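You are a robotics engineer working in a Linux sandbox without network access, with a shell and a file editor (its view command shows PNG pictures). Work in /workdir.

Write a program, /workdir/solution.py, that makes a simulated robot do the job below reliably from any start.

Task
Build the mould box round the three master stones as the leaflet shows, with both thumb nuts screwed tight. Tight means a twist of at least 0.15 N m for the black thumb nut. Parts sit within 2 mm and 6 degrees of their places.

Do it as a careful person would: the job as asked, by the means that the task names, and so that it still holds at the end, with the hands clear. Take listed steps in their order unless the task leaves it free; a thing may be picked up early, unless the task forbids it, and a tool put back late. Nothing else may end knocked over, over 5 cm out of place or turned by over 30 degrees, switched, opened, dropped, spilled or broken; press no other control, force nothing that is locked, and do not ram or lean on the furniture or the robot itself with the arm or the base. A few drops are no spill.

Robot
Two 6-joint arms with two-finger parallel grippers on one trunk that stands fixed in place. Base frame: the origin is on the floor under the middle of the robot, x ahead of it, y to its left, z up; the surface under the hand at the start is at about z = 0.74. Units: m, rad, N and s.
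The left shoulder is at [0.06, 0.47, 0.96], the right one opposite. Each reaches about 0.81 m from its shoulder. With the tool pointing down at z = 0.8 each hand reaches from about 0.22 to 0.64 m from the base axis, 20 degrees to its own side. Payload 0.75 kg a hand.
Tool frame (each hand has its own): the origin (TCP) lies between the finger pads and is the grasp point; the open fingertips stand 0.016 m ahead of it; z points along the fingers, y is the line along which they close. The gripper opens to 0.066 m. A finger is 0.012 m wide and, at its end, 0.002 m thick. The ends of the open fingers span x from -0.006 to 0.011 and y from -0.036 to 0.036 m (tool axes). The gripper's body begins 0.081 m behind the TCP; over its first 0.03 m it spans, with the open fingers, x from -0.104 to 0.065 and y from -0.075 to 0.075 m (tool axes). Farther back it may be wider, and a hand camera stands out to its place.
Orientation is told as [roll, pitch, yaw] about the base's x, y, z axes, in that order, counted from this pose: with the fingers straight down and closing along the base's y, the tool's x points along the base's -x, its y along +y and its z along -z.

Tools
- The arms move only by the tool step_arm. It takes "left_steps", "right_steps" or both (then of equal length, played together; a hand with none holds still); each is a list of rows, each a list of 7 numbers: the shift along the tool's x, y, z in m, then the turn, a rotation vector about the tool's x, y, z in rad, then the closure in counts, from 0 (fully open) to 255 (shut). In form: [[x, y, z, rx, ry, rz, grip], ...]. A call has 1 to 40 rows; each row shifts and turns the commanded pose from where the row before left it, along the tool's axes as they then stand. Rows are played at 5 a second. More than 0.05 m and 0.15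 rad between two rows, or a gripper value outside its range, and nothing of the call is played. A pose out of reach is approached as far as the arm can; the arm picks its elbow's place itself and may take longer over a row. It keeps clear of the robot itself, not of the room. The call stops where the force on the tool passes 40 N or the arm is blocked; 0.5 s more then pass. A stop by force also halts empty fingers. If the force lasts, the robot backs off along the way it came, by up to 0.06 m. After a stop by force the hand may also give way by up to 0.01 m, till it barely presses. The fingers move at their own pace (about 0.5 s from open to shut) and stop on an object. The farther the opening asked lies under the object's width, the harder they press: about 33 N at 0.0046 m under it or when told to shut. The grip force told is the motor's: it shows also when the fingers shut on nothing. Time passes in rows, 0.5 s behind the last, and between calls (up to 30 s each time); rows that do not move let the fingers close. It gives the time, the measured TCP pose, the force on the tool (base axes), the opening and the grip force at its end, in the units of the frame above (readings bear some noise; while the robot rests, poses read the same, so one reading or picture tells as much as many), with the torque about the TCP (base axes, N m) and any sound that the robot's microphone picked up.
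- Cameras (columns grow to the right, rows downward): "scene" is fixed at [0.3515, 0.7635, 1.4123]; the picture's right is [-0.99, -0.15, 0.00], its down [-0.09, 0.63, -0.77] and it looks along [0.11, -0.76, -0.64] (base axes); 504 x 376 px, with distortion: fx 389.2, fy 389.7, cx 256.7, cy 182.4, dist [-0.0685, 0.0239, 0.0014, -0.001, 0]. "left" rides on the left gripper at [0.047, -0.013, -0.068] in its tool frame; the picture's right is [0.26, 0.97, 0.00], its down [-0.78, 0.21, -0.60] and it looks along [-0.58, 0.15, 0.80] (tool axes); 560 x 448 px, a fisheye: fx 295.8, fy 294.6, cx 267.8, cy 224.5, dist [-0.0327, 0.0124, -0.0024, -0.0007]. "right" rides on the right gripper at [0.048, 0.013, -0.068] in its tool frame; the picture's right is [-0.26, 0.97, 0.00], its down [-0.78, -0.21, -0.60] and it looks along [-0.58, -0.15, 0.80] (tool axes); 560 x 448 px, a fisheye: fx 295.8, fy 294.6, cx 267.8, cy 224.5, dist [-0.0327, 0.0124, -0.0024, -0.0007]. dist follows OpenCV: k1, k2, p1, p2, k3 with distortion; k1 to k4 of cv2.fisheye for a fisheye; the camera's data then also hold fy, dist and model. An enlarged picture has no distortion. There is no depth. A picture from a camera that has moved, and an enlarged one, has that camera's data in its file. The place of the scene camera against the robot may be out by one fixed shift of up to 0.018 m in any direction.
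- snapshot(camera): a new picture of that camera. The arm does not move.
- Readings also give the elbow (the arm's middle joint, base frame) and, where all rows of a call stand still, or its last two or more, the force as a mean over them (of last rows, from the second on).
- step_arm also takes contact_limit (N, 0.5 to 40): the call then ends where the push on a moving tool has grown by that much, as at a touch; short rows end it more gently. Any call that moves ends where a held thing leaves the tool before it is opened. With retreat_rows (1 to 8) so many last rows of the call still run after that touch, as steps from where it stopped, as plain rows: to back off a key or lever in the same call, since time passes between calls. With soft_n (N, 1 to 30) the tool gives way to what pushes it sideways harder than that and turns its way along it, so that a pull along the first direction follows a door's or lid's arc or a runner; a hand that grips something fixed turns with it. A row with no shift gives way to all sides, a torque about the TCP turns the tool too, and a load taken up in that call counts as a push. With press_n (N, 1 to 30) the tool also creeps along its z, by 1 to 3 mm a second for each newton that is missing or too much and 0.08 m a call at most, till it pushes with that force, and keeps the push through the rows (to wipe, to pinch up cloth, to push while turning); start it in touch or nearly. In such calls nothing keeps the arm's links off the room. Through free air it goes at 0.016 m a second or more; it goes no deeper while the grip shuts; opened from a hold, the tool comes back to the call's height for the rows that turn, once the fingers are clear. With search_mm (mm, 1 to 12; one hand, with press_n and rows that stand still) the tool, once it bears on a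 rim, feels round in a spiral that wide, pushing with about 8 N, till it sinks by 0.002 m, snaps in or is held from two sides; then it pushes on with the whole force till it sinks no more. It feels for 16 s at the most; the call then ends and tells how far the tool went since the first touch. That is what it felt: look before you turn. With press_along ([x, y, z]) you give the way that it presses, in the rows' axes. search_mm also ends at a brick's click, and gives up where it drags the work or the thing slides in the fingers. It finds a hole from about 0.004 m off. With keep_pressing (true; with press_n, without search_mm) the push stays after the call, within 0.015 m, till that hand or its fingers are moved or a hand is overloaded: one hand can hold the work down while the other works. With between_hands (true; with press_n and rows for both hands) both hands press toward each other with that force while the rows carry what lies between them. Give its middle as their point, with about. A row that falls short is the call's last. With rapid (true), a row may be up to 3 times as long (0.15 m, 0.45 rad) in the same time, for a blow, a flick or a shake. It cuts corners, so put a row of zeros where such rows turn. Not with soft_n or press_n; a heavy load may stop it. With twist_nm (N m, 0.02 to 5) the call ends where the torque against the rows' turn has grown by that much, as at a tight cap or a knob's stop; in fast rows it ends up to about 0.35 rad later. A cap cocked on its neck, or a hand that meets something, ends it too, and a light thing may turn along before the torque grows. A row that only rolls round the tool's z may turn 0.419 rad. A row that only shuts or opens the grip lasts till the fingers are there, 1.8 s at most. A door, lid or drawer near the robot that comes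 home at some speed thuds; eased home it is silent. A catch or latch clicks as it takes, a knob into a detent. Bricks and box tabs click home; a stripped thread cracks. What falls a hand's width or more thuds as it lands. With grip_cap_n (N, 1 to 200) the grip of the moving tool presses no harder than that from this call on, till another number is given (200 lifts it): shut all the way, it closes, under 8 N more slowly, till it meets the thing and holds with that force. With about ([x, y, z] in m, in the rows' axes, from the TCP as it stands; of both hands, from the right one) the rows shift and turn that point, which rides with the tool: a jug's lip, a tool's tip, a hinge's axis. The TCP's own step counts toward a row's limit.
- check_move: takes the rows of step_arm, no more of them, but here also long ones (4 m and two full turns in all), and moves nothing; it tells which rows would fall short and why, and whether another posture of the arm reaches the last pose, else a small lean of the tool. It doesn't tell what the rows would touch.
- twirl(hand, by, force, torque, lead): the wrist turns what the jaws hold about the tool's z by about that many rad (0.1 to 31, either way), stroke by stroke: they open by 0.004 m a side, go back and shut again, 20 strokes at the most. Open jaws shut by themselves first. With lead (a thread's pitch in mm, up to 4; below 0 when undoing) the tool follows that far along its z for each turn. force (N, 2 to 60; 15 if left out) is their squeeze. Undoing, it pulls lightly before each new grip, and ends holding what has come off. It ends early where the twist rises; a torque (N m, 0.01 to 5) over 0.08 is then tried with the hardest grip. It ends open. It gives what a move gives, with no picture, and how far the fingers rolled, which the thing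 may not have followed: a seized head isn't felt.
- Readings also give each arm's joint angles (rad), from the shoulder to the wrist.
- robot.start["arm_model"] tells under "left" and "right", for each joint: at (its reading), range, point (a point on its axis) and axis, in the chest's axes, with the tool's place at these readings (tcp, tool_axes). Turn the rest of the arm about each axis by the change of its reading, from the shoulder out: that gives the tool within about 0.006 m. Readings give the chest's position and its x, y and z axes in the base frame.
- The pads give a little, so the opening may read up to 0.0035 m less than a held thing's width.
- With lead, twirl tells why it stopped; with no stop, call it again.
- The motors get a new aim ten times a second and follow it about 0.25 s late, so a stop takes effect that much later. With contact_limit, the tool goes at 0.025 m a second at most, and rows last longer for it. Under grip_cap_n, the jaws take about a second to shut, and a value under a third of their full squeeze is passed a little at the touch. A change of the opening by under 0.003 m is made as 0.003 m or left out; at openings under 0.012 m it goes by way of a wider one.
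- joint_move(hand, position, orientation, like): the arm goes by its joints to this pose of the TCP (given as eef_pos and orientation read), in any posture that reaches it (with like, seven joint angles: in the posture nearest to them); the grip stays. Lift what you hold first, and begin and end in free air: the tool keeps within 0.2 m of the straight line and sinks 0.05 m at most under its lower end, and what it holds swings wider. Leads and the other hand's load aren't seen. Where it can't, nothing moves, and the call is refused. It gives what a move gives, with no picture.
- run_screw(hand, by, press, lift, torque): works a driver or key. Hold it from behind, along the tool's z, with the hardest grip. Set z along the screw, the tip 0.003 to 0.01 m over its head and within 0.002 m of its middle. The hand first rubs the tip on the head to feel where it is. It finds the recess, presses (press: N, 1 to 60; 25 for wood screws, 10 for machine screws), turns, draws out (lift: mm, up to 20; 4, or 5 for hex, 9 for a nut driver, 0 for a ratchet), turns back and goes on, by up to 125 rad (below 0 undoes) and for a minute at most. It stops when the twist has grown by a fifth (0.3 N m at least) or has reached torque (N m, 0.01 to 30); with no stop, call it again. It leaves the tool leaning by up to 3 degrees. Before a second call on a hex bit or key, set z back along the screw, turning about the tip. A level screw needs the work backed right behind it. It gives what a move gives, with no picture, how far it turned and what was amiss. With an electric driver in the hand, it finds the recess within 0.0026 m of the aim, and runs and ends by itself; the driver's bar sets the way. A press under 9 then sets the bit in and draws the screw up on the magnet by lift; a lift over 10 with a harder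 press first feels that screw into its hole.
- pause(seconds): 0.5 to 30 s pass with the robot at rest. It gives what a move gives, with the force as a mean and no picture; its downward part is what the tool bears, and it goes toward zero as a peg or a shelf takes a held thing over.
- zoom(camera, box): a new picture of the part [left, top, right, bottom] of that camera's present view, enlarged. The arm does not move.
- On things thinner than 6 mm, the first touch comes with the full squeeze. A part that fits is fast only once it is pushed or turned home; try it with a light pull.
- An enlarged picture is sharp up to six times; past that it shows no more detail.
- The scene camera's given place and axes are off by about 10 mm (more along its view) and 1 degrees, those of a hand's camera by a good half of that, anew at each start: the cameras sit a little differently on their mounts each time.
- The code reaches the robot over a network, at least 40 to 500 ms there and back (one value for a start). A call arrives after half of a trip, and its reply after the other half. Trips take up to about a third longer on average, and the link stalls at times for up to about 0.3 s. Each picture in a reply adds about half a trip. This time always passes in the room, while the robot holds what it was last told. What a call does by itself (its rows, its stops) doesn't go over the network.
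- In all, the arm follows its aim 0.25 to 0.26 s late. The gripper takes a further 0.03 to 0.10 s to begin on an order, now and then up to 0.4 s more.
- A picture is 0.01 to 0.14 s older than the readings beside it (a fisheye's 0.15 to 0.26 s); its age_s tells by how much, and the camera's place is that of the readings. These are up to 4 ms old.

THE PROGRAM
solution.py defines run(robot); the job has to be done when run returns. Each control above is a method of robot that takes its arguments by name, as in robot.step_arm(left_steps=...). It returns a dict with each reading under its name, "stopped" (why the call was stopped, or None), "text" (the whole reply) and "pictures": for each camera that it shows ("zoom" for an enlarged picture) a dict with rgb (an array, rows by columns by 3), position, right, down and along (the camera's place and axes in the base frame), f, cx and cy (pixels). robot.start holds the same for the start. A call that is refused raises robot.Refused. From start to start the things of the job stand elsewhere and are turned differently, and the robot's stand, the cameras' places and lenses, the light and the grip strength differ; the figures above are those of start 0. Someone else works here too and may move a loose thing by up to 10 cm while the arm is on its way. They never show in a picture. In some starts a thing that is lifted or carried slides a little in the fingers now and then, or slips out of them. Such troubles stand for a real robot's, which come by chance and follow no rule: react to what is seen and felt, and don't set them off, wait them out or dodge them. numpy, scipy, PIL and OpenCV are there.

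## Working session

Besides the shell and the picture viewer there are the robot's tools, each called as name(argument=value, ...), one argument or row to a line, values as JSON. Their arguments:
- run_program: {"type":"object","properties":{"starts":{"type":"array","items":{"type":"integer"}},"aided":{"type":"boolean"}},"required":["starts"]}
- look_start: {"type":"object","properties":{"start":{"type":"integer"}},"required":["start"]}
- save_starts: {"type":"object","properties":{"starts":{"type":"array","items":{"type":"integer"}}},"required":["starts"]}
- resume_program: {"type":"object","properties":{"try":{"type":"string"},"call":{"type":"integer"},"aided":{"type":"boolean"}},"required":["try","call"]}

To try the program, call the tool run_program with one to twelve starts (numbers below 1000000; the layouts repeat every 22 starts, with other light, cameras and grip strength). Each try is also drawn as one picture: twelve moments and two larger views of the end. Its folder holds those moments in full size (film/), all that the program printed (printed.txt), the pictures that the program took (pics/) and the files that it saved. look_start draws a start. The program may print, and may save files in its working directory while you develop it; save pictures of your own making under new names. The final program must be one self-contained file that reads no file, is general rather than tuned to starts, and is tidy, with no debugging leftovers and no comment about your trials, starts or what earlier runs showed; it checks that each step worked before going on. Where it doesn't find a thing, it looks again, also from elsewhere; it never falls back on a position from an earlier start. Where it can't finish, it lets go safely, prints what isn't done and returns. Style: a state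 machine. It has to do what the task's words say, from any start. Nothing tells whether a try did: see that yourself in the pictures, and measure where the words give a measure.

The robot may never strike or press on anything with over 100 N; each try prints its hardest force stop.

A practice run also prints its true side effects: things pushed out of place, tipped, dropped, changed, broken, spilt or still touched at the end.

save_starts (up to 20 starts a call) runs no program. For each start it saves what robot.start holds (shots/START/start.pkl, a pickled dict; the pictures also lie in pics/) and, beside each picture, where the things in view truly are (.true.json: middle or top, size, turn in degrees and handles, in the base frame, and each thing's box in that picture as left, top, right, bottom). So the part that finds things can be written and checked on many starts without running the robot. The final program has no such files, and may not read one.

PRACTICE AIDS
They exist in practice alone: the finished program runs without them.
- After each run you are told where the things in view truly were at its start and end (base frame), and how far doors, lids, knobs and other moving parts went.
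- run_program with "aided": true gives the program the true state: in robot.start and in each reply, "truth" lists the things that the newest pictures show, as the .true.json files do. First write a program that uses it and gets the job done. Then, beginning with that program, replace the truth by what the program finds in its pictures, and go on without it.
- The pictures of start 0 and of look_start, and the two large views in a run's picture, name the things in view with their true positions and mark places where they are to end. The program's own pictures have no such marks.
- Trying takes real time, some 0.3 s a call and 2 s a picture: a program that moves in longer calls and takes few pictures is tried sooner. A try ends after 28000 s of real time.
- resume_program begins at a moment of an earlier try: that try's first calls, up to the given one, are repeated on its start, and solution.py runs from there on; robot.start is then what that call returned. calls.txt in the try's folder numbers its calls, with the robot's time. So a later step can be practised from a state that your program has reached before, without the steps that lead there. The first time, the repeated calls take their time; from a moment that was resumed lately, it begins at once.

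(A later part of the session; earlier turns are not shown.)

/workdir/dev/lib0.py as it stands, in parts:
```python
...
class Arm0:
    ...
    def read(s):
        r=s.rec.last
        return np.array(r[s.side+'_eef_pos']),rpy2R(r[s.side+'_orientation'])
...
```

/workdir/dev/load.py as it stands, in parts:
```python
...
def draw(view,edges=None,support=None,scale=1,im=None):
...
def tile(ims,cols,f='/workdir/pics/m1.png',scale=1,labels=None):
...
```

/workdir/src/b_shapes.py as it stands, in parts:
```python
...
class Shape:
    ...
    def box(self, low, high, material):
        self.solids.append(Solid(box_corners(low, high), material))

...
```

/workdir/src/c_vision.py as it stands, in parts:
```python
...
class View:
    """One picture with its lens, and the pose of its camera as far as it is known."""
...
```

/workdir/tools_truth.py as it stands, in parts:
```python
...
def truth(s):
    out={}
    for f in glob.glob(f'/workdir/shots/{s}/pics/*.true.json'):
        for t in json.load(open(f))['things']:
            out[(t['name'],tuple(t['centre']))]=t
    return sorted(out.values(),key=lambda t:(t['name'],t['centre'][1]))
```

```bash
cd /workdir; cat src/e_parts.py src/f_calib.py src/g_arm.py
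```

```text
# ---------------------------------------------------------------- the kit

BASE_TOP, BASE_HEIGHT, BOARD_HEIGHT = 0.764, 15 * MM, 9 * MM
BASE_HALF = np.array([80, 160]) * MM
BOARD_LOW, BOARD_HIGH = np.array([-170.2, -400]) * MM, np.array([129.8, 400]) * MM
GROOVE_X, GROOVE_DEPTH = 56.2 * MM, 5 * MM
RECESSES = {"oval": (42.5 * MM, 27.4 * MM, 82.2 * MM), "round": (28 * MM, 28 * MM, 0.0),
            "small": (33.2 * MM, 22.3 * MM, -82 * MM)}
RECESS_DEPTH = 3 * MM
STUD_Y, STUD_TOP = 134.5 * MM, 57 * MM
NOTCHES = np.array([-123.2, -41.05, 41.05, 123.2]) * MM
WALL_TOP = 45 * MM
LONG_RACKS = [(-20.3 * MM, y * MM) for y in (205.3, 250.4)]
CROSS_RACKS = [(40.2 * MM, y * MM) for y in (-205.5, -252.8, -300.2, -347.5)]


def base_shape():
    shape = Shape()
    shape.block(np.r_[-BASE_HALF, -BASE_HEIGHT], np.r_[BASE_HALF, 0], SLATE)
    for sign in (1, -1):
        x0, x1, y = sign * GROOVE_X - 3.55 * MM, sign * GROOVE_X + 3.55 * MM, 140.6 * MM
        shape.line([[x0, -y, 0], [x1, -y, 0], [x1, y, 0], [x0, y, 0]], closed=True, hollow=1)
        shape.round([(3 * MM, 3 * MM, 0), (3 * MM, 3 * MM, STUD_TOP)], UNKNOWN, (0, sign * STUD_Y), outlined=False)
    for a, b, y in RECESSES.values():
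        shape.line(ring(a, b, 0, 96, (0, y)), closed=True, hollow=1)
    return shape


def board_shape():
    shape = Shape()
    shape.block(np.r_[BOARD_LOW, -BASE_HEIGHT - BOARD_HEIGHT], np.r_[BOARD_HIGH, -BASE_HEIGHT], WOOD)
    for racks, apart in ((LONG_RACKS, 85.8 * MM), (CROSS_RACKS, 35.2 * MM)):
        for x, y in racks:
            for dx in (-apart, apart):
                for dy in (-6.2 * MM, 6.2 * MM):
                    middle = np.array([x + dx, y + dy, 5.7 * MM - BASE_HEIGHT])
                    half = np.array([8, 2.5, 5.7]) * MM
                    shape.box(middle - half, middle + half, WOOD)
    return shape


def wall_shape(half, notches, width, depth, material, up):
    """A wall about its middle, its length along x, with notches in its top (up 1) or bottom (up -1)."""
    shape = Shape()
    x, y, z = half
    profile = [(-x, -z), (x, -z), (x, z)]
    for n in notches[::-1]:
        profile += [(n + width / 2, z), (n + width / 2, z - depth), (n - width / 2, z - depth), (n - width / 2, z)]
    profile.append((-x, z))
    for face in (-y, y):
        shape.line([[a, face, b * up] for a, b in profile], closed=True)
    for a, b in profile:
        shape.line([[a, -y, b * up], [a, y, b * up]])
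    shape.box([-x, -y, -z * up], [x, y, (z - depth) * up], material)
    cuts = np.r_[-x, np.add.outer(notches, [-width / 2, width / 2]).ravel(), x]
    for a, b in cuts.reshape(-1, 2):
        shape.box([a, -y, (z - depth - MM) * up], [b, y, z * up], material)
    return shape


def stone_shape(half):
    shape = Shape()
    a, b, h = half
    shape.round([(a - inset * MM, b - inset * MM, z) for inset, z in
                 ((1.5, -h), (0, 2 * MM - h), (0, h - 5 * MM), (1.5, h - 1.5 * MM), (5, h))], STONE)
    shape.line(ring(5 * MM, 5 * MM, h, 32), closed=True, hollow=1)
    return shape


def cone_shape():
    shape = Shape()
    for rings in (((4, -19), (4, -6)), ((4.2, -8), (9.5, 15), (9.5, 19))):
        shape.round([(r * MM, r * MM, z * MM) for r, z in rings], ORANGE)
    return shape


def nut_shape():
    shape = Shape()
    shape.round([(r * MM, r * MM, z * MM) for r, z in ((14, -8), (15, -7), (15, 7), (14, 8))], BLACK)
    return shape


class Kind:
    """What parts of one sort share: half their size, their shape and the turn that leaves them alike."""

    def __init__(self, name, half, material, period, shape):
        self.name, self.half, self.material, self.period = name, np.array(half) * MM, material, period
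        self.shape = shape(self.half)


BASE_SHAPE, BOARD_SHAPE = base_shape(), board_shape()
OVAL = Kind("oval", (41.5, 26.5, 9), STONE, np.pi, stone_shape)
ROUND = Kind("round", (27, 27, 9), STONE, 0, stone_shape)
SMALL = Kind("small", (32.2, 21.3, 9), STONE, np.pi, stone_shape)
CONE = Kind("cone", (9.5, 9.5, 19), ORANGE, 0, lambda half: cone_shape())
NUT = Kind("nut", (15, 15, 8), BLACK, 0, lambda half: nut_shape())
LONG = Kind("long wall", (140, 3, 25), WHITE, np.pi,
            lambda half: wall_shape(half, NOTCHES, 7 * MM, 22 * MM, WHITE, 1))
CROSS = Kind("cross wall", (75, 3, 22.5), TEAL, np.pi,
             lambda half: wall_shape(half, np.array([-GROOVE_X, GROOVE_X]), 7.6 * MM, 23.5 * MM, TEAL, -1))


def finger_shape(sign):
    """One finger in the tool's frame, with the tip of its pad on the plane y = 0."""
    shape, scale = Shape(), np.array([1, sign, 1]) * MM
    tip = np.array([[-1.3, 0, 16], [8.5, 0, 16], [8.5, 2, 16], [-1.3, 2, 16]]) * scale
    waist = np.array([[-15.7, 3.9, -25], [20, 6.2, -25], [16.3, 20.7, -25], [-15.7, 20.7, -25]]) * scale
    neck = np.array([[x, y, -42] for x in (-23, 20) for y in (5.5, 25.5)]) * scale
    root = np.array([[x, y, z] for z, xs in ((-37, (-22, 19)), (-45, (-26, 27.5)), (-52, (-27, 29.5)), (-60, (-22, 25)),
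                                             (-75, (-20, 20))) for x in xs for y in (5.5, 27.5)]) * scale
    shape.solids = [Solid(np.vstack([tip, waist]), FINGER), Solid(np.vstack([waist, neck]), UNKNOWN), Solid(root, UNKNOWN)]
    shape.line(tip, closed=True)
    for ends in zip(tip, waist):
        shape.line(ends)
    return shape


FINGERS = {sign: finger_shape(sign) for sign in (1, -1)}


def fingers(tool, width):
    return [Thing(shape, tool @ pose([0, sign * width / 2, 0])) for sign, shape in FINGERS.items()]

# ---------------------------------------------------------------- where hands and cameras truly are


class Calibration:
    """Kalman filter over the base's place and over what each arm's readings leave out.

    The state holds the base's x, y and yaw, and for each arm the offsets of its joints, the shift of its
    foot, the error of its camera's mount and an error of the tool's pose that fades as the arm moves on.
    """

    JOINTS, FOOT, MOUNT, PASSING, SIZE = slice(0, 6), slice(6, 9), slice(9, 15), slice(15, 21), 21
    PASSING_COV = spread(0.7, 0.15)

    def __init__(self, links):
        self.links = links
        arm = np.r_[np.array([20, 20, 20, 45, 40, 45]) * 1e-3, np.full(3, 3 * MM), np.array([4.5, 3, 6]) * MM,
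                    np.full(3, 0.4 * DEG), np.sqrt(np.diag(self.PASSING_COV))]
        self.x = np.zeros(3 + 2 * self.SIZE)
        self.P = np.diag(np.r_[0.05, 0.05, 0.1, arm, arm] ** 2)

    def span(self, side, part=slice(0, SIZE)):
        first = 3 + self.SIZE * SIDES.index(side)
        return slice(first + part.start, first + part.stop)

    def base(self, x=None):
        x = self.x if x is None else x
        return pose([x[0], x[1], BASE_TOP], about_z(x[2]))

    def doubt_base(self, shift, turn):
        self.P[:3, :3] += np.diag([shift, shift, turn]) ** 2

    def tool(self, side, q, read, x=None):
        """True tool pose for the joint angles and the pose that are read."""
        own = (self.x if x is None else x)[self.span(side)]
        link = self.links[side]
        T = link.forward(q + own[self.JOINTS]) @ inv(link.forward(q)) @ read
        return nudged(shifted(T, own[self.FOOT]), own[self.PASSING])

    def joints_for(self, side, T):
        """Joint readings at which the tool truly has this pose, or None."""
        own = self.x[self.span(side)]
        q = self.links[side].inverse(shifted(nudged(T, -own[self.PASSING]), -own[self.FOOT]))
        return None if q is None else q - own[self.JOINTS]

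    def mount(self, side, nominal, x=None):
        return nudged(nominal, (self.x if x is None else x)[self.span(side, self.MOUNT)])

    def moved(self, side, distance):
        """Lets the passing error fade after the tool has gone some distance."""
        keep, own = np.exp(-distance / 0.15), self.span(side, self.PASSING)
        self.x[own] *= keep
        self.P[own] *= keep
        self.P[:, own] *= keep
        self.P[own, own] += self.PASSING_COV * (1 - keep ** 2)

    def slopes(self, measure, side):
        """Derivatives of measure(state) by the states of the base and of one arm."""
        H, here = np.zeros((6, len(self.x))), measure(self.x)
        for i in np.r_[0:3, self.span(side)]:
            H[:, i] = (measure(self.x + 1e-5 * (np.arange(len(self.x)) == i)) - here) / 1e-5
        return H

    def doubt(self, measure, side):
        H = self.slopes(measure, side)
        return H @ self.P @ H.T

    def update(self, miss, side, info):
        """Takes in that miss(state) should be zero, with this information."""
        prior = self.x
        for _ in range(3):
            H = self.slopes(miss, side)
            gain = self.P @ H.T @ np.linalg.solve(np.eye(6) + info @ H @ self.P @ H.T, info)
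            last, self.x = self.x, prior - gain @ (miss(self.x) + H @ (prior - self.x))
            if np.abs(self.x - last).max() < 2e-3:
                break
        self.P = self.P - gain @ H @ self.P
        self.P = (self.P + self.P.T) / 2

# ---------------------------------------------------------------- moving an arm

FULL_OPENING = 0.066
ROW_SHIFT, ROW_TURN = 0.045, 0.14


class Arm:
    """One arm: what it last read, where it is told to be, and the play of its joints."""

    def __init__(self, start, side, link, calibration):
        self.side, self.link, self.calibration = side, link, calibration
        self.read = read_pose(start, side)
        self.take(start)
        self.aim, self.opening = self.read, FULL_OPENING
        self.trail = np.zeros((2, 6))
        self.nominal_mount = inv(self.read) @ View(start["pictures"][side]).told

    def take(self, reply):
        read = read_pose(reply, self.side)
        change = between(self.read, read)
        self.calibration.moved(self.side, norm(change[:3]) + 0.1 * norm(change[3:]))
        self.read, self.width = read, reply[self.side + "_width"]
        self.force = np.array(reply[self.side + "_force"])
        coarse = np.array(reply[self.side + "_joint angles"])[USED_JOINTS] * self.link.signs
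        fine = self.link.inverse(read)
        self.q = fine if fine is not None and np.abs(fine - coarse).max() < 0.02 else coarse

    @property
    def tool(self):
        return self.calibration.tool(self.side, self.q, self.read)

    def camera(self, x=None):
        calibration = self.calibration
        return calibration.tool(self.side, self.q, self.read, x) @ calibration.mount(self.side, self.nominal_mount, x)

    def play(self, q):
        """How far each joint sags from its command, and how far friction holds it back."""
        torque = self.link.weight_torque(q)
        sag = np.array([0, 3.5, 4, 0.4, -1.3, 0]) + np.array([0, 2.7, 1, 10, 7, 0]) * torque
        drag = np.array([3, 12, 3.5, 3.7, 4.5, 2.7]) + np.array([0, 1.1, 1.2, 3, 7, 0]) * np.abs(torque)
        return sag * 1e-3 + self.trail.mean(0), drag * 1e-3 + (self.trail[0] - self.trail[1]) / 2

    def command(self, q, way):
        """The pose to ask for, so that joints which move in the given ways come to rest at q."""
        sag, drag = self.play(q)
        return self.link.forward(q - sag + drag * way)

    def row(self, T, opening=None):
        """The row that takes the commanded pose to T."""
        if opening is not None:
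            self.opening = float(np.clip(opening, 0, FULL_OPENING))
        step, self.aim = inv(self.aim) @ T, T
        return [*map(float, step[:3, 3]), *map(float, rotvec(step[:3, :3])), 255 * (1 - self.opening / FULL_OPENING)]

    def rows(self, T, opening=None):
        """As many rows as it takes to get the commanded pose to T."""
        start, twist = self.aim, between(self.aim, T)
        count = int(max(norm(twist[:3]) / ROW_SHIFT, norm(twist[3:]) / ROW_TURN)) + 1
        return [self.row(nudged(start, twist * (i + 1) / count), opening) for i in range(count)]

    def rows_through(self, path, opening=None, relax=True):
        """Rows through the joint readings of a path, with the play taken up beforehand and let out after."""
        path = np.array(path)
        steps = np.diff(np.vstack([self.q, path]), axis=0)
        ways = np.clip(steps / 0.0007, -1, 1)
        rows = self.rows(self.command(self.q, 0.8 * ways[0]), opening)
        for q, way in zip(path, ways):
            rows += self.rows(self.command(q, way))
        if relax:
            rows += self.rows(self.aim) + self.rows(self.command(path[-1], 0))
        return rows
```

```bash
cd /workdir; cat src/h_find.py src/i_rig.py dev/build.py dev/load.py dev/rec.py dev/x4.py dev/sh.py
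```

```text
# ---------------------------------------------------------------- finding things in pictures


def search_base(view):
    """Rough place of the base, as the rectangle that is bluest against its surroundings, and how clear it is."""
    corners = box_corners(np.r_[-BASE_HALF, 0], np.r_[BASE_HALF, 0])[[0, 4, 6, 2]]
    rim, along = polyline(corners, closed=True, pitch=20 * MM)
    outward = np.cross(unit(along), Z) * 12 * MM
    probes = np.vstack([rim - outward, rim + outward])
    pitch, low = 4 * MM, np.array([0.0, -0.7])
    cells = np.stack(np.meshgrid(np.arange(250), np.arange(350), indexing="ij"), -1).reshape(-1, 2)
    tones, shown = view.tones_at(np.c_[low + cells * pitch, np.full(len(cells), BASE_TOP - 5 * MM)])
    blue = np.where(shown, tones[:, 2] - tones[:, 1], np.nan).reshape(250, 350)
    places = np.stack(np.meshgrid(np.arange(0.3, 0.75, 0.008), np.arange(-0.35, 0.35, 0.008)), -1).reshape(-1, 2)
    best = 0.0, None
    for yaw in np.arange(-30, 31, 5) * DEG:
        index = ((places[:, None] + (probes @ about_z(yaw).T)[:, :2] - low) / pitch + 0.5).astype(int)
        inner, outer = np.split(blue[index[..., 0], index[..., 1]], 2, axis=1)
        merit = np.nan_to_num(np.clip((inner - outer - 0.1) / 0.3, -1, 1)).mean(1)
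        if merit.max() > best[0]:
            best = merit.max(), np.r_[places[merit.argmax()], yaw]
    return best

# ---------------------------------------------------------------- the robot as a whole


class Rig:
    """Both arms and their cameras."""

    def __init__(self, robot):
        self.robot = robot
        links = {side: Linkage(robot.start, side) for side in SIDES}
        self.calibration = Calibration(links)
        self.arms = [Arm(robot.start, side, links[side], self.calibration) for side in SIDES]

    def take(self, reply):
        for arm in self.arms:
            arm.take(reply)
        return reply

    def play(self, rows, **options):
        """Plays rows, given by arm; tells why they were stopped, if they were."""
        length = max(map(len, rows.values()))
        rows = {arm.side + "_steps": own + [[0] * 6 + own[-1][6:]] * (length - len(own)) for arm, own in rows.items()}
        for first in range(0, length, 40):
            reply = self.take(self.robot.step_arm(**{k: v[first:first + 40] for k, v in rows.items()}, **options))
            if reply["stopped"]:
                return reply["stopped"]

    def sync(self, arm, T):
        """Makes the commanded pose known by a move by joints."""
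        angles = Rotation.from_matrix(T[:3, :3] @ TOOL_DOWN).as_euler("xyz")
        self.take(self.robot.joint_move(hand=arm.side, position=T[:3, 3].tolist(), orientation=angles.tolist()))
        arm.aim = T

    def snapshot(self, arm):
        return View(self.robot.snapshot(camera=arm.side)["pictures"][arm.side], arm.camera())

    def zoom(self, arm, box):
        return View(self.robot.zoom(camera=arm.side, box=[int(b) for b in box])["pictures"]["zoom"], arm.camera())

    def locate(self, arm, view, things, others=(), fixed=()):
        """Corrects the calibration by a picture of things, given in the base's frame."""
        calibration, eye = self.calibration, arm.camera()[:3, 3]
        anchor = calibration.base() @ pose(apply(inv(calibration.base()), eye))
        offset = inv(calibration.base()) @ anchor
        view.cam = expected = arm.camera()

        def seen(x):
            return expected @ inv(arm.camera(x)) @ calibration.base(x) @ offset

        cov = calibration.doubt(lambda x: between(anchor, seen(x)), arm.side)
        placed = [[Thing(t.shape, calibration.base() @ t.T) for t in group] for group in (things, others)]
        fit = fit_edges(view, *placed, fingers(arm.tool, arm.width) + list(fixed), eye, cov * 1.5)
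        if fit.count >= 40 and fit.score > 0.35:
            found = nudged(anchor, fit.twist)
            info = np.linalg.inv(np.linalg.inv(fit.info + np.eye(6)) + spread(0.1, 0.03))
            calibration.update(lambda x: between(found, seen(x)), arm.side, info)
        view.cam = arm.camera()
        return fit

    def align_fingers(self, arm, view):
        """Corrects the camera's mount by where the fingers show."""
        calibration, tool = self.calibration, arm.tool
        view.cam = expected = arm.camera()
        anchor = shifted(tool, expected[:3, 3] - tool[:3, 3])
        offset = inv(tool) @ anchor

        def seen(x):
            return expected @ inv(calibration.mount(arm.side, arm.nominal_mount, x)) @ offset

        cov = calibration.doubt(lambda x: between(anchor, seen(x)), arm.side)
        fit = fit_edges(view, fingers(tool, arm.width), [], [], anchor[:3, 3], cov + spread(0.5, 0.05), spacing=3.0)
        if fit.score > 0.55:
            found = nudged(anchor, fit.twist)
            info = np.linalg.inv(np.linalg.inv(fit.info + np.eye(6)) + spread(0.6, 0.25))
            calibration.update(lambda x: between(found, seen(x)), arm.side, info)
        view.cam = arm.camera()
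        return fit
import sys,glob
# usage: build.py [experiment file]  -> solution.py
parts=sorted(glob.glob('/workdir/src/[a-z]_*.py'))
txt=''.join(open(f).read().rstrip('\n')+'\n\n' for f in parts)
for f in sys.argv[1:]: txt+='\n'+open(f).read()
open('/workdir/solution.py','w').write(txt.rstrip('\n')+'\n')
import sys,pickle,glob,time; sys.path.insert(0,'/workdir/dev')
for _f in sorted(glob.glob('/workdir/src/[a-y]_*.py')): exec(compile(open(_f).read(),_f,'exec'))
np.set_printoptions(linewidth=200,suppress=True,precision=3)
def draw(view,edges=None,support=None,scale=1,im=None):
    if im is None:
        im=np.clip(view.rgb,0,255).astype(np.uint8).copy()
        if scale!=1: im=cv2.resize(im,None,fx=scale,fy=scale,interpolation=cv2.INTER_CUBIC)
    if edges is not None and edges.count:
        for i,p in enumerate(edges.pixels):
            s=1 if support is None else support[i]
            c=(0,255,0) if s>0.4 else (255,255,0) if s>0.15 else (255,0,0)
            cv2.circle(im,tuple(int(round(16*((v+.5)*scale-.5))) for v in p),12,c,-1,cv2.LINE_AA,4)
    return im
def tile(ims,cols,f='/workdir/pics/m1.png',scale=1,labels=None):
    H=max(i.shape[0] for i in ims);W=max(i.shape[1] for i in ims)
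    out=np.zeros(((len(ims)+cols-1)//cols*H,min(cols,len(ims))*W,3),np.uint8)
    for k,i in enumerate(ims):
        out[k//cols*H:k//cols*H+i.shape[0],k%cols*W:k%cols*W+i.shape[1]]=i
        if labels: cv2.putText(out,str(labels[k]),(k%cols*W+4,k//cols*H+18),0,0.55,(255,0,255),2)
    if scale!=1: out=cv2.resize(out,None,fx=scale,fy=scale,interpolation=cv2.INTER_AREA)
    cv2.imwrite(f,out[...,::-1])
import pickle, time
class Rec:
    def __init__(s,robot): s.robot=robot; s.start=robot.start; s.Refused=robot.Refused; s.log=[('start',{},robot.start)]
    def __getattr__(s,name):
        def call(**kw):
            r=getattr(s.robot,name)(**kw); s.log.append((name,kw,r)); return r
        return call
    def save(s,extra=None): pickle.dump((s.log,extra),open('log.pkl','wb'))
def fingermask(v):
    lum=cv2.GaussianBlur(v.rgb.mean(2),(0,0),1)
    d=cv2.morphologyEx((lum<np.percentile(lum,80)*0.36).astype(np.uint8),cv2.MORPH_OPEN,np.ones((13,13)))
    return cv2.dilate(d,np.ones((15,15)))>0
def kit():
    th=[Thing(BASE_SHAPE,pose()),Thing(BOARD_SHAPE,pose())]
    th+=[Thing(LONG.shape,pose([x,y,LONG.half[2]-BASE_HEIGHT])) for x,y in LONG_RACKS]
    th+=[Thing(CROSS.shape,pose([x,y,CROSS.half[2]-BASE_HEIGHT])) for x,y in CROSS_RACKS]
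    return th
def natural(arm,p,lean,turn=0):
    h=heading(np.array(p)-arm.link.shoulder)
    return pose(p,about_z(h+turn)@about_y(-lean*DEG)@TOOL_DOWN)
def jrows(arm,T,opening=None,line=False):
    q=arm.calibration.joints_for(arm.side,T); assert q is not None,T
    if line:
        A=arm.tool; tw=between(A,T); n=int(max(norm(tw[:3])/.02,norm(tw[3:])/.1))+1
        return arm.rows_through([arm.calibration.joints_for(arm.side,nudged(A,tw*(i+1)/n)) for i in range(n)],opening)
    n=int(np.abs(q-arm.q).max()/.07)+1
    return arm.rows_through(np.linspace(arm.q,q,n+1)[1:],opening)
def survey(rig,views):
    L,R=rig.arms; U=np.array([1e3]*3+[57.3]*3)
    for a in rig.arms: rig.sync(a,a.read)
    first=True
    for p,lean,turn in(((.36,.18,1.0),0,30),((.40,.15,.93),10,0),((.42,.22,.9),20,50),((.42,.2,.92),15,-40)):
        rig.play({a:jrows(a,natural(a,[p[0],p[1]*s,p[2]],lean,turn*DEG*s)) for a,s in((L,1),(R,-1))})
        for a in rig.arms:
            v=rig.snapshot(a)
            if lean<15: g=rig.align_fingers(a,v); print('fingers %.2f'%g.score,(g.twist*U).round(1))
            if first:
                v.blind|=fingermask(v)
                m,x=search_base(v); print('base',m,x); rig.calibration.x[:3]=x; first=False
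            f=rig.locate(a,v,kit()); print(a.side,f.count,'%.2f'%f.score,(f.twist*U).round(1),rig.calibration.x[:3].round(4))
            views.append(('survey',a.side,len(rig.robot.log)-1,v.cam,a.tool))
def run(robot):
    robot=Rec(robot); rig=Rig(robot); L,R=rig.arms; views=[]
    def W(x,y,z): return apply(rig.calibration.base(),[x-.463,y-.009,z-.764])
    def T(p,yaw,lean=0): return pose(p,about_z(yaw*DEG)@about_y(-lean*DEG)@TOOL_DOWN)@pose([-.0036,0,-.012])
    def go(a,T,op=None,line=True,fix=0,**kw):
        for i in range(1+fix): s=rig.play({a:jrows(a,T,op,line)},**kw)
        print('   go',a.side,(between(T,a.tool)*1e3).round(1),'w %.1f'%(a.width*1e3),'F',a.force,s or '')
    def shot(a,tag):
        v=rig.snapshot(a); views.append((tag,a.side,len(robot.log)-1,v.cam,a.tool,a.width))
        v=rig.zoom(a,[120,40,420,340]); views.append((tag+'z',a.side,len(robot.log)-1,v.cam,a.tool,a.width))
    def grip(a,op,**kw):
        rig.play({a:a.rows(a.aim,op)+a.rows(a.aim)},**kw); print('   grip %.1f'%(a.width*1e3),robot.log[-1][2][a.side+'_finger_force'])
    def move(a,A,B,tag,op=.066,up=.08):
        print(tag)
        go(a,shifted(A,Z*.12),op,False); go(a,shifted(A,Z*.04)); shot(a,tag+' over'); go(a,A); grip(a,0); shot(a,tag+' grip')
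        go(a,shifted(A,Z*.12)); go(a,shifted(B,Z*.10),None,False); go(a,shifted(B,Z*.012),fix=1); shot(a,tag+' hover'); go(a,shifted(B,-Z*.002)); shot(a,tag+' down')
    def leave(a,tag,op=.066):
        grip(a,op); go(a,shifted(a.tool,Z*.04)); shot(a,tag+' after'); go(a,shifted(a.tool,Z*.08))
    try:
        survey(rig,views)
        rig.play({L:jrows(L,natural(L,[.3,.4,1.0],0))})
        move(R,T(W(.337,-.215,.758),45,15),T(W(.463,.009,.770),50,15),'stone'); leave(R,'stone')
        go(R,natural(R,[.3,-.4,1.0],0),line=False)
        move(L,T(W(.331,.366,.780),-30,15),T(W(.463,.009,.798),-50,15),'cone',.045); leave(L,'cone',.04)
        move(L,T(W(.443,.214,.782),0,15),T(W(.463-.0562,.009,.792),-90,15),'wall',.03); leave(L,'wall',.02)
        move(L,T(W(.431,.404,.757),0,0),T(W(.463,.1435,.829),-20,0),'nut',.055)
        r=robot.twirl(hand='left',by=6.3,lead=1.0,torque=0.2); rig.take(r); print(r['text']); shot(L,'nut twirl')
    finally: robot.save((views,rig.calibration.x))
exec(open('/workdir/dev/load.py').read())
log,(views,x)=pickle.load(open(glob.glob(f'/workdir/runs/{sys.argv[1]}*/log.pkl')[0],'rb'))
import re
def pic(i): return list(log[i][2]['pictures'].values())[0]
W=[w for w in views if re.search(sys.argv[2],w[0])]
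tile([draw(View(pic(w[2]))) for w in W],int(sys.argv[3]),scale=float(sys.argv[4]),labels=[w[0] for w in W])
```

```bash
cd /workdir; cat dev/ba.py dev/lay.py tools_truth.py; python3 dev/sh.py 014 'z$' 5 0.6; ls runs; ls shots/0 shots/0/pics; ls pics | head -30
```

```text
def ba(views,build,G,free,iters=4,width=0.8,posecov=None,verbose=True,fixpose=False):
    """build(G)->(things,others). views have .cam; returns G"""
    G=dict(G)
    for it in range(iters):
        things,others=build(G); pert=[]
        for k in free:
            g=dict(G); g[k]+=1e-3; pert.append(build(g)[0])
        H=np.eye(len(free))/3**2; b=np.zeros(len(free)); back=[]; sc=[]
        for v in views:
            e=Edges(v,things,things+others,4.0)
            if e.count<20: back.append(None); continue
            eye=v.cam[:3,3]
            def allpts(ths):
                out=[]
                for t in ths:
                    out.append(apply(t.T,t.shape.points))
                    for c in t.shape.clouds: out.append(apply(t.T,outline(c,apply(inv(t.T),eye))[0]))
                return np.concatenate(out)
            A=allpts(things)
            from scipy.spatial import cKDTree
            idx=cKDTree(A).query(e.points)[1]
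            Jg=np.zeros((e.count,len(free)))
            for j,p in enumerate(pert):
                B=allpts(p)
                if len(B)==len(A):
                    d=(B[idx]-A[idx])/1e-3; d[np.linalg.norm(d,axis=1)>0.02]=0
                    Jg[:,j]=(d*e.gradient).sum(1)
            Jp=e.jacobian(eye)
            w0=width*(3 if it<iters-3 else 1.5 if it<iters-2 else 1)
            place,weight=peaks(*e.profile(v,max(6,4*w0),0.5))
            pull=weight*np.exp(-.5*(place/w0)**2); share=pull/(pull.sum(1,keepdims=True)+0.15)
            w=share.sum(1)*pull.max(1); aim=(share*place).sum(1)/(share.sum(1)+1e-9)
            Hp=Jp.T@(Jp*w[:,None])+np.linalg.inv(spread(2,.5))*(1e8 if fixpose else 1); Hpg=Jp.T@(Jg*w[:,None]); bp=Jp.T@(w*aim)
            if hasattr(v,'prior'):
                Pi=np.linalg.inv(v.prior[1]); Hp=Hp+Pi; bp=bp-Pi@between(v.cam,v.prior[0])
            Hi=np.linalg.inv(Hp)
            H+=Jg.T@(Jg*w[:,None])-Hpg.T@Hi@Hpg; b+=Jg.T@(w*aim)-Hpg.T@Hi@bp
            back.append((Hi,Hpg,bp)); v.edges=e; v.support=pull.max(1); v.info=Hp; sc.append((pull.max(1).mean(),np.sqrt((w*aim**2).sum()/w.sum())))
        dg=np.linalg.solve(H,b) if free else np.zeros(0)
        for k,d in zip(free,dg): G[k]+=d
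        for v,x in zip(views,back):
            if x is None: continue
            tw=x[0]@(x[2]-x[1]@dg); eye=v.cam[:3,3].copy()
            v.cam=inv(nudged(pose(eye),tw)@pose(-eye))@v.cam
        if verbose: print(it,np.mean(sc,0),np.abs(dg).max() if free else 0)
    if free: print({k:round(float(G[k]),2) for k in free}); print('sd',np.sqrt(np.diag(np.linalg.inv(H))))
    return G
import sys; sys.path.insert(0,'/workdir')
import tools_truth as t, numpy as np, cv2
ims=[]
for s in range(20):
    T=t.truth(s)+[x for x in t.truth(s+22)]
    seen={}
    for x in T: seen[(x['name'],tuple(np.round(x['centre'],2)))]=x
    b=[x for x in seen.values() if 'base' in x['name']][0]['centre']
    im=np.full((330,520,3),255,np.uint8)
    def P(x,y): return (int(260-y*480),int(330-(x-0.12)*480))
    def poly(c,a,bb,yaw,col,el=False):
        R=np.array([[np.cos(yaw),-np.sin(yaw)],[np.sin(yaw),np.cos(yaw)]])
        if el: p=np.array([[a/2*np.cos(k),bb/2*np.sin(k)] for k in np.linspace(0,6.28,24)])
        else: p=np.array([[a,bb],[-a,bb],[-a,-bb],[a,-bb]])/2
        p=p@R.T+c[:2]; cv2.polylines(im,[np.array([P(*q) for q in p])],True,col,1,cv2.LINE_AA)
    for sg in(1,-1): cv2.circle(im,P(0.06,sg*.47),int(.585*480),(200,200,200),1)
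    for x in seen.values():
        n=x['name']; c=np.array(x['centre'])
        col=(255,120,0) if 'cone' in n else (0,0,0) if 'nut' in n else (0,150,150) if 'teal' in n else (120,120,120) if 'stone' in n else (0,0,255)
        poly(c,x['size'][0],x['size'][1],np.radians(x['yaw']),col,'cone' in n or 'nut' in n or 'stone' in n)
        if x['tilt']>3: cv2.putText(im,str(x['tilt']),P(c[0],c[1]-.015),0,.35,(255,0,0),1)
        if 'cone' in n and c[2]>0.769: cv2.putText(im,'H',P(c[0],c[1]-.015),0,.35,(0,150,0),1)
    cv2.putText(im,f'{s} {b[0]:.3f} {b[1]:.3f}',(4,320),0,.5,(0,0,0),1)
    ims.append(im)
out=np.vstack([np.hstack(ims[i*4:i*4+4]) for i in range(5)])
cv2.imwrite('/workdir/pics/m1.png',out[...,::-1])
import json,glob
def truth(s):
    out={}
    for f in glob.glob(f'/workdir/shots/{s}/pics/*.true.json'):
        for t in json.load(open(f))['things']:
            out[(t['name'],tuple(t['centre']))]=t
    return sorted(out.values(),key=lambda t:(t['name'],t['centre'][1]))
002_start0
003_start0
005_start9
006_start0
007_start0
008_start4
009_start4
010_start1
010_start4
010_start7
011_start4
012_start1
012_start4
013_start4
014_start4
shots/0:
pics
start.pkl

shots/0/pics:
000_left.json
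000_left.png
000_left.true.json
000_right.json
000_right.png
000_right.true.json
000_scene.json
000_scene.png
000_scene.true.json
m1.png
```

View /workdir/pics/m1.png

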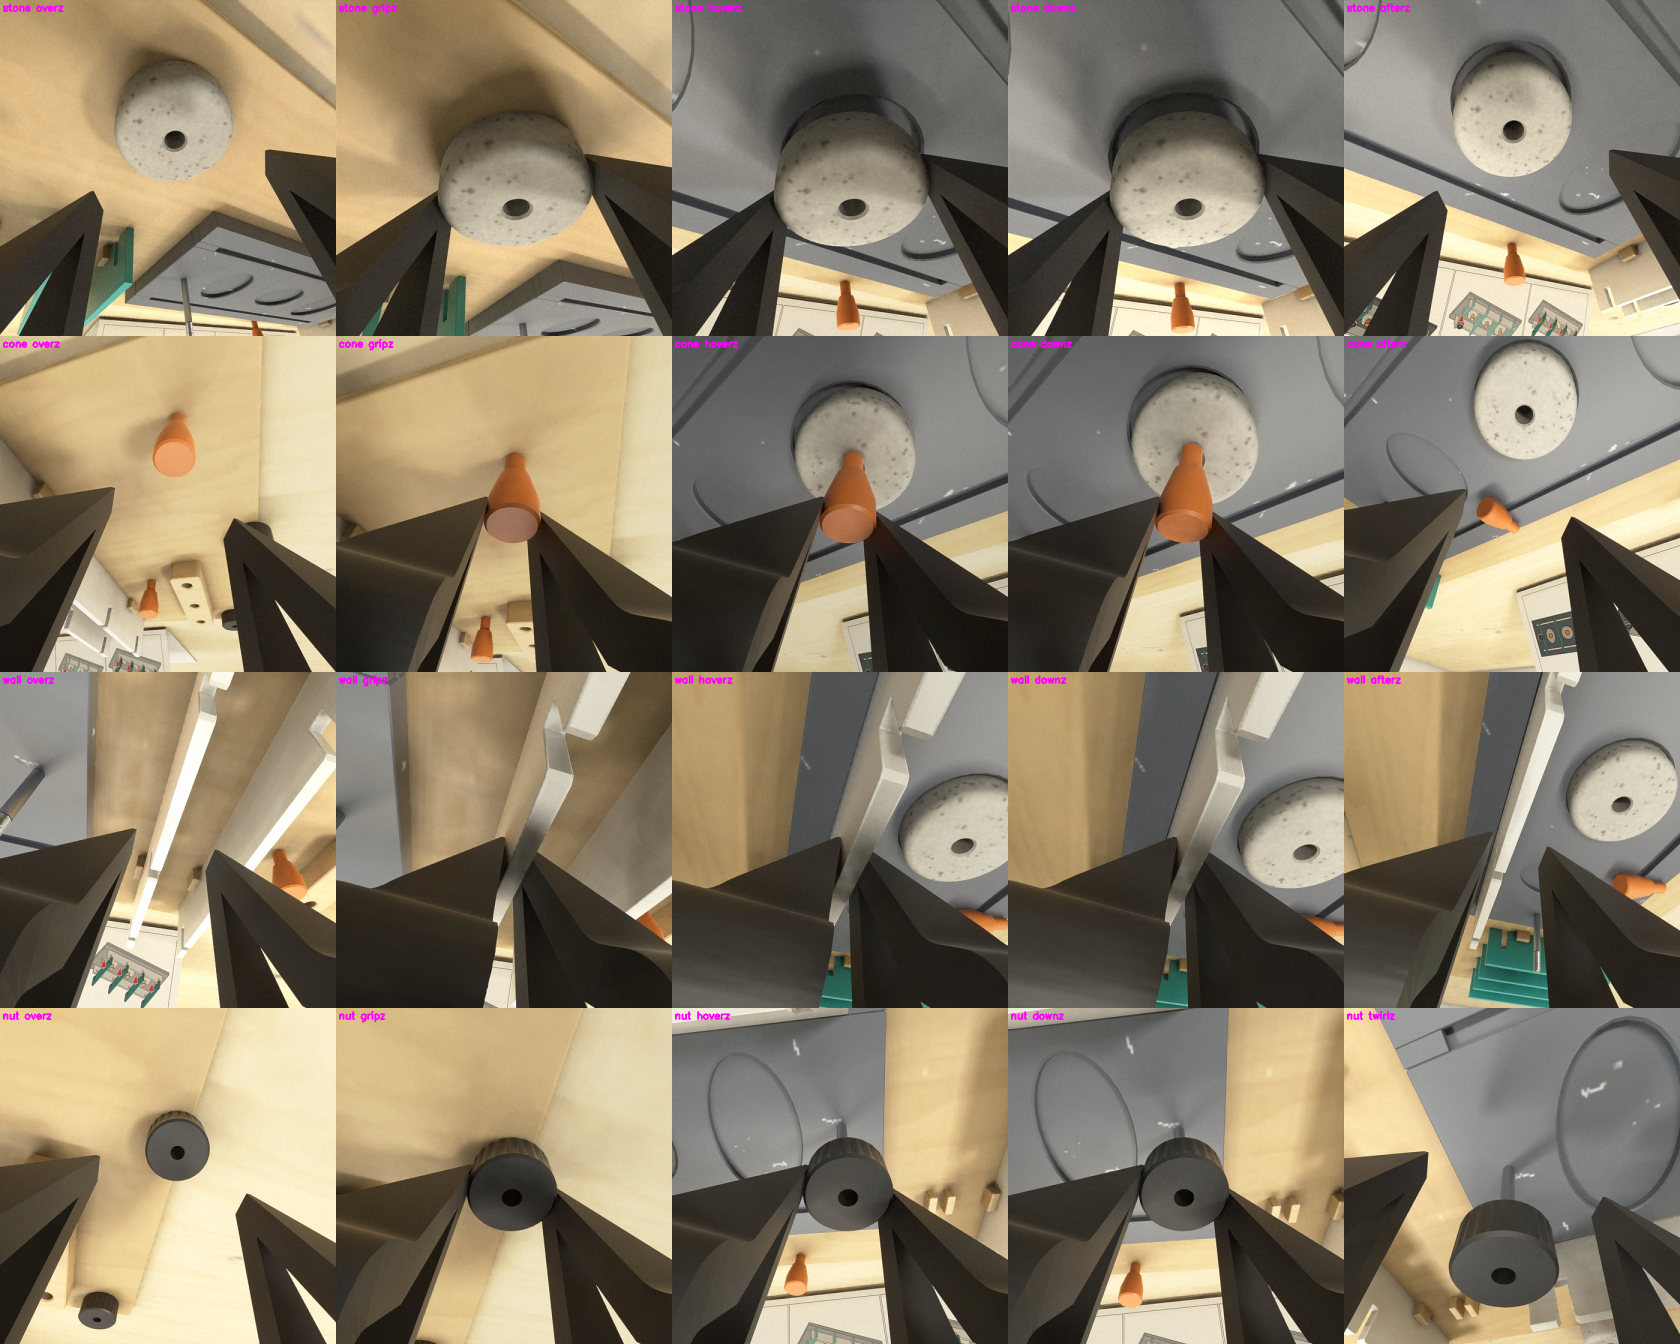

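View /workdir/start0/pics/000_scene.png

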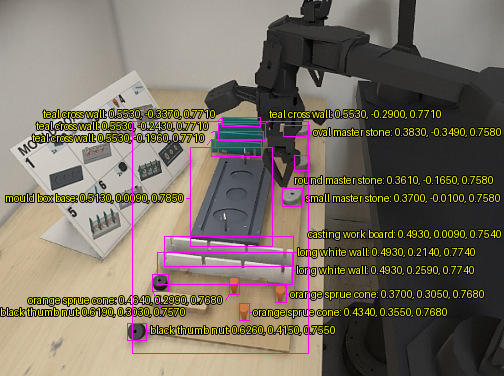

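```bash
cd /workdir; python3 dev/lay.py; python3 -c "
import tools_truth as t
for x in t.truth(4): print({k:v for k,v in x.items() if k!='box'})
"
```

```text
{'name': 'black thumb nut', 'centre': [0.579, 0.382, 0.757], 'size': [0.03, 0.03, 0.016], 'yaw': 52.0, 'tilt': 0, 'foot_top_z': [0.749, 0.765]}
{'name': 'black thumb nut', 'centre': [0.431, 0.404, 0.757], 'size': [0.03, 0.03, 0.016], 'yaw': -155.0, 'tilt': 0, 'foot_top_z': [0.749, 0.765]}
{'name': 'casting work board', 'centre': [0.443, 0.009, 0.754], 'size': [0.8, 0.3, 0.028], 'yaw': -90.0, 'tilt': 0, 'foot_top_z': [0.74, 0.768]}
{'name': 'long white wall', 'centre': [0.443, 0.214, 0.774], 'size': [0.28, 0.006, 0.05], 'yaw': 0.0, 'tilt': 0, 'foot_top_z': [0.749, 0.799]}
{'name': 'long white wall', 'centre': [0.443, 0.259, 0.774], 'size': [0.28, 0.006, 0.05], 'yaw': 0.0, 'tilt': 0, 'foot_top_z': [0.749, 0.799]}
{'name': 'mould box base', 'centre': [0.463, 0.009, 0.785], 'size': [0.32, 0.16, 0.072], 'yaw': -90.0, 'tilt': 0, 'foot_top_z': [0.749, 0.821]}
{'name': 'orange sprue cone', 'centre': [0.581, 0.096, 0.768], 'size': [0.019, 0.019, 0.038], 'yaw': 63.0, 'tilt': 0, 'foot_top_z': [0.749, 0.787]}
{'name': 'orange sprue cone', 'centre': [0.486, 0.303, 0.768], 'size': [0.019, 0.019, 0.038], 'yaw': -4.0, 'tilt': 0, 'foot_top_z': [0.749, 0.787]}
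{'name': 'orange sprue cone', 'centre': [0.331, 0.366, 0.768], 'size': [0.019, 0.019, 0.038], 'yaw': 65.0, 'tilt': 0, 'foot_top_z': [0.749, 0.787]}
{'name': 'oval master stone', 'centre': [0.49, -0.388, 0.758], 'size': [0.053, 0.083, 0.018], 'yaw': -89.0, 'tilt': 0, 'foot_top_z': [0.749, 0.767]}
{'name': 'round master stone', 'centre': [0.337, -0.215, 0.758], 'size': [0.054, 0.054, 0.018], 'yaw': 164.0, 'tilt': 0, 'foot_top_z': [0.749, 0.767]}
{'name': 'small master stone', 'centre': [0.29, 0.109, 0.758], 'size': [0.042, 0.064, 0.018], 'yaw': -86.0, 'tilt': 17, 'foot_top_z': [0.739, 0.776]}
{'name': 'teal cross wall', 'centre': [0.503, -0.337, 0.771], 'size': [0.15, 0.006, 0.045], 'yaw': 0.0, 'tilt': 0, 'foot_top_z': [0.749, 0.794]}
{'name': 'teal cross wall', 'centre': [0.503, -0.29, 0.771], 'size': [0.15, 0.006, 0.045], 'yaw': 0.0, 'tilt': 0, 'foot_top_z': [0.749, 0.794]}
{'name': 'teal cross wall', 'centre': [0.503, -0.243, 0.771], 'size': [0.15, 0.006, 0.045], 'yaw': 0.0, 'tilt': 0, 'foot_top_z': [0.749, 0.794]}
{'name': 'teal cross wall', 'centre': [0.503, -0.196, 0.771], 'size': [0.15, 0.006, 0.045], 'yaw': 0.0, 'tilt': 0, 'foot_top_z': [0.749, 0.794]}
```

View /workdir/pics/m1.png

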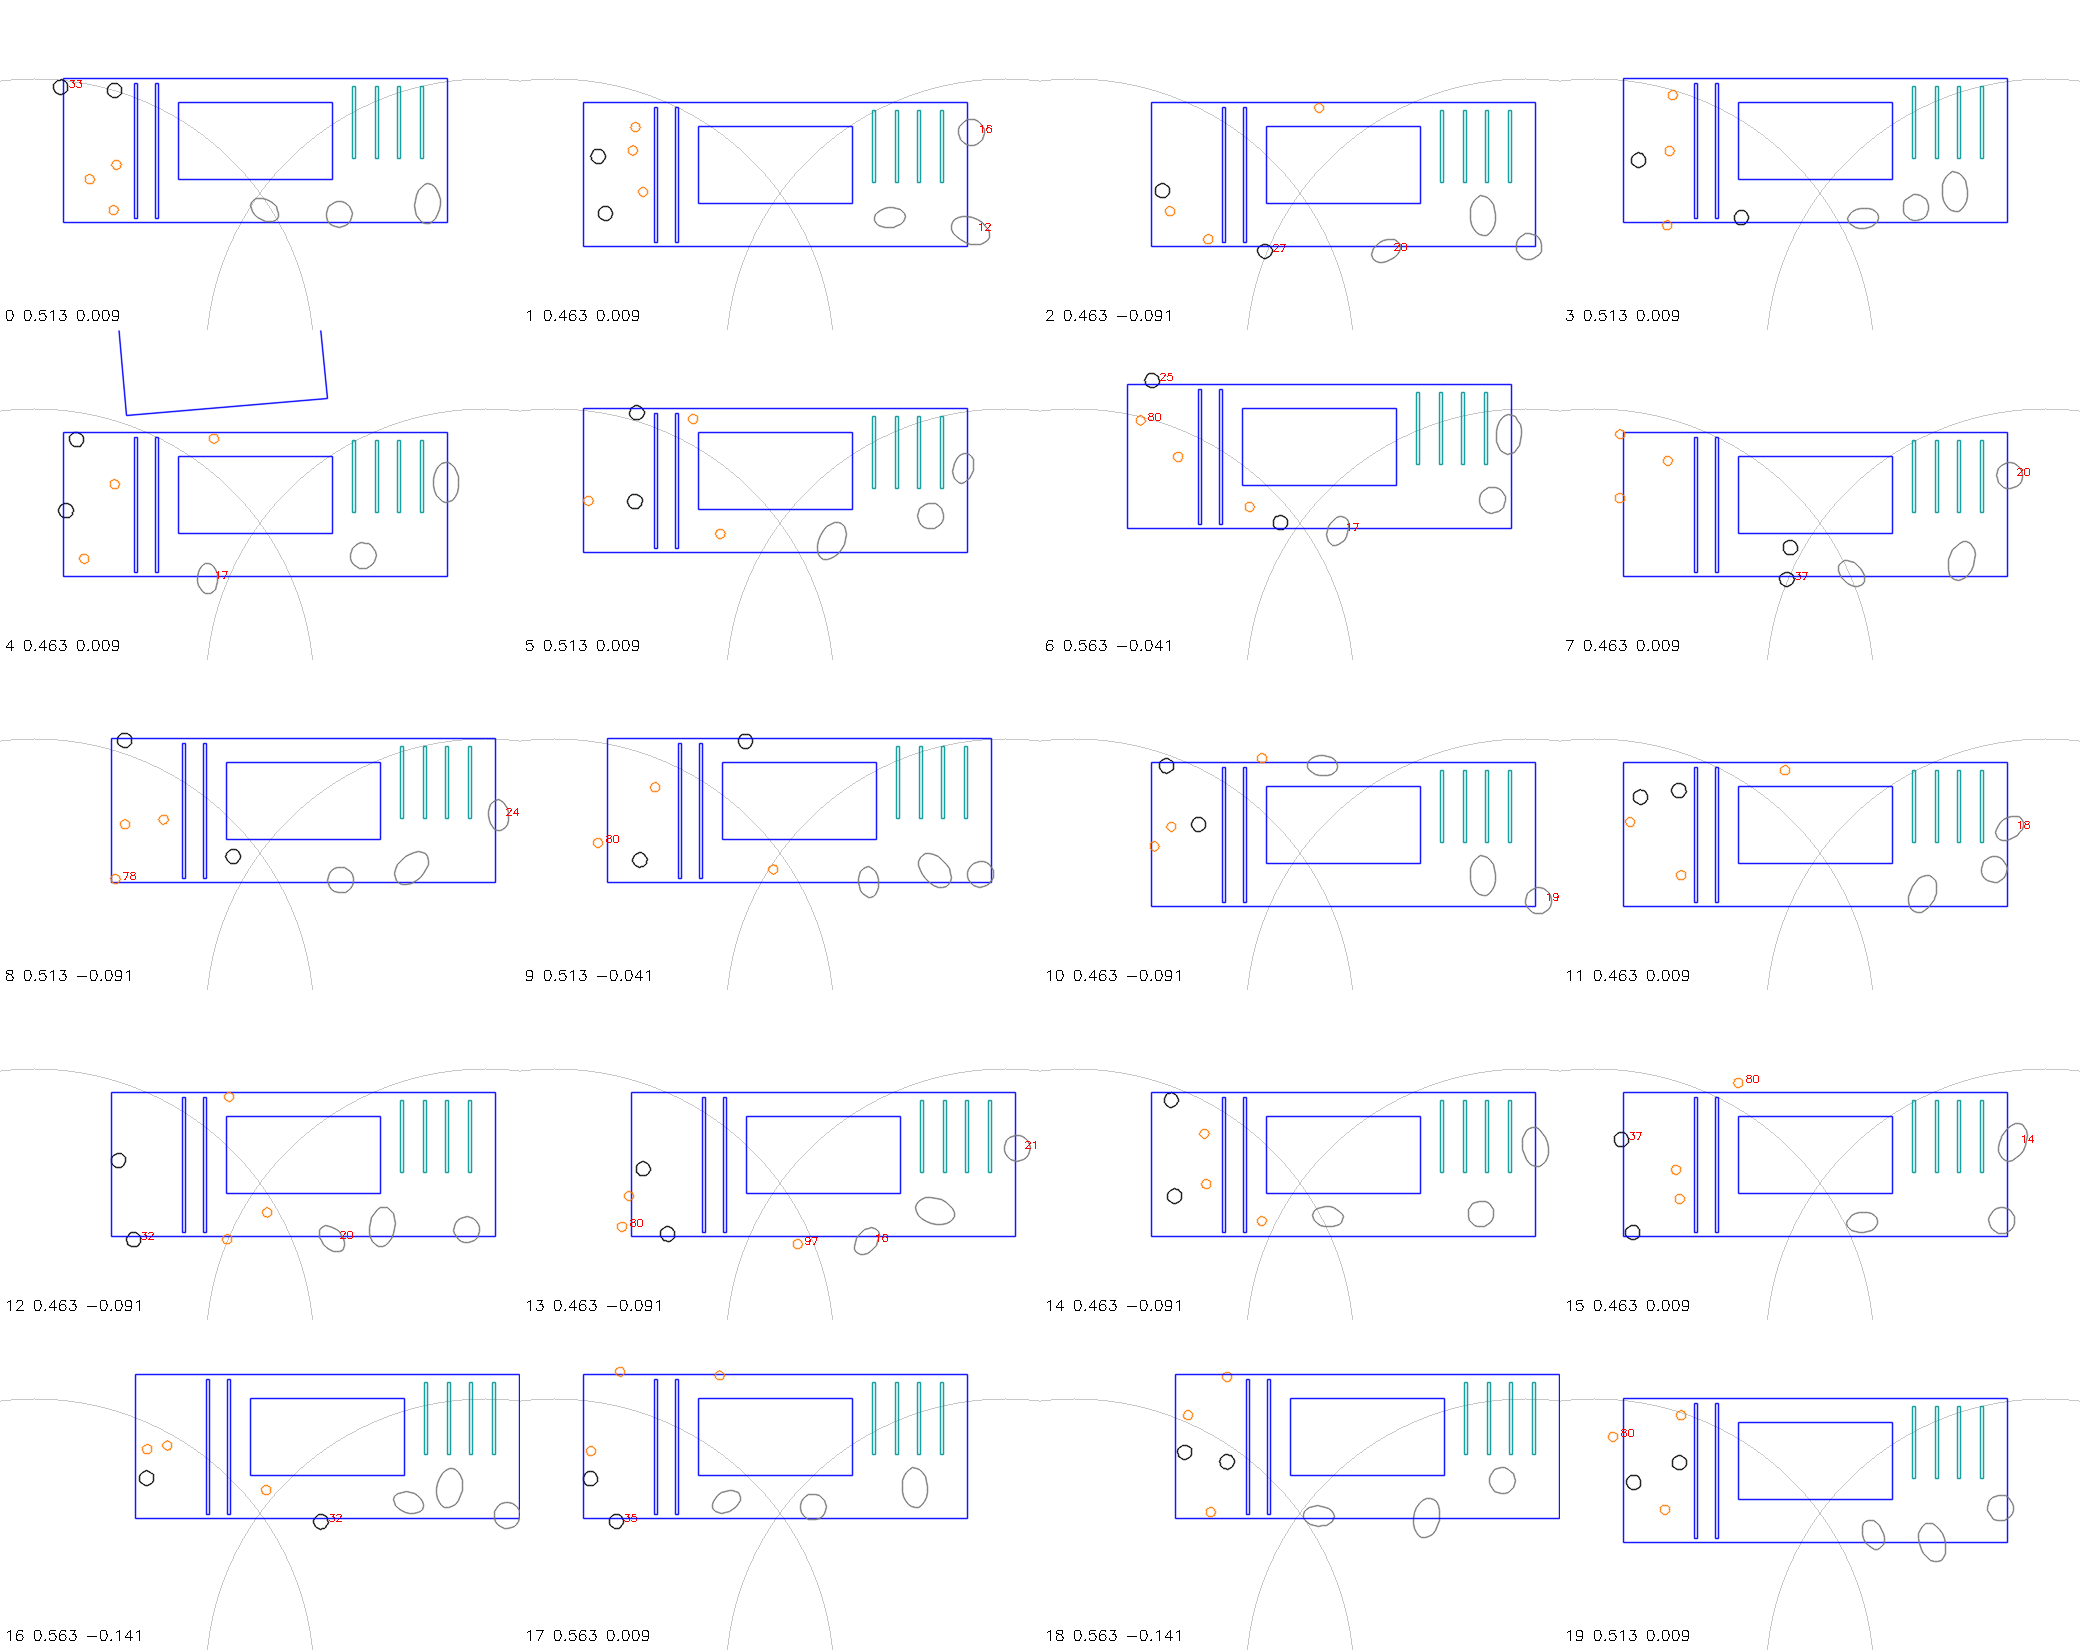

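```bash
cd /workdir; cat > dev/p1.py <<'E'
exec(open('/workdir/dev/load.py').read())
log,(views,x)=pickle.load(open(glob.glob('/workdir/runs/014*/log.pkl')[0],'rb'))
def pic(i): return list(log[i][2]['pictures'].values())[0]
D={w[0]:w for w in views}
ims=[]
for tag,box in(('cone gripz',(200,160,400,360)),('cone afterz',(180,210,330,360)),('stone hoverz',(220,420,360,560)),('stone gripz',(160,150,450,440)),('stone afterz',(160,50,420,310)),('nut twirlz',(150,260,400,510)),('cone overz',(190,340,410,560)),('wall afterz',(410,270,560,420))):
    im=draw(View(pic(D[tag][2])))[box[1]:box[3],box[0]:box[2]]
    ims.append(cv2.resize(im,(440,440),interpolation=cv2.INTER_CUBIC))
tile(ims,4)
E
python3 dev/p1.py
```

```text
(no output)
```

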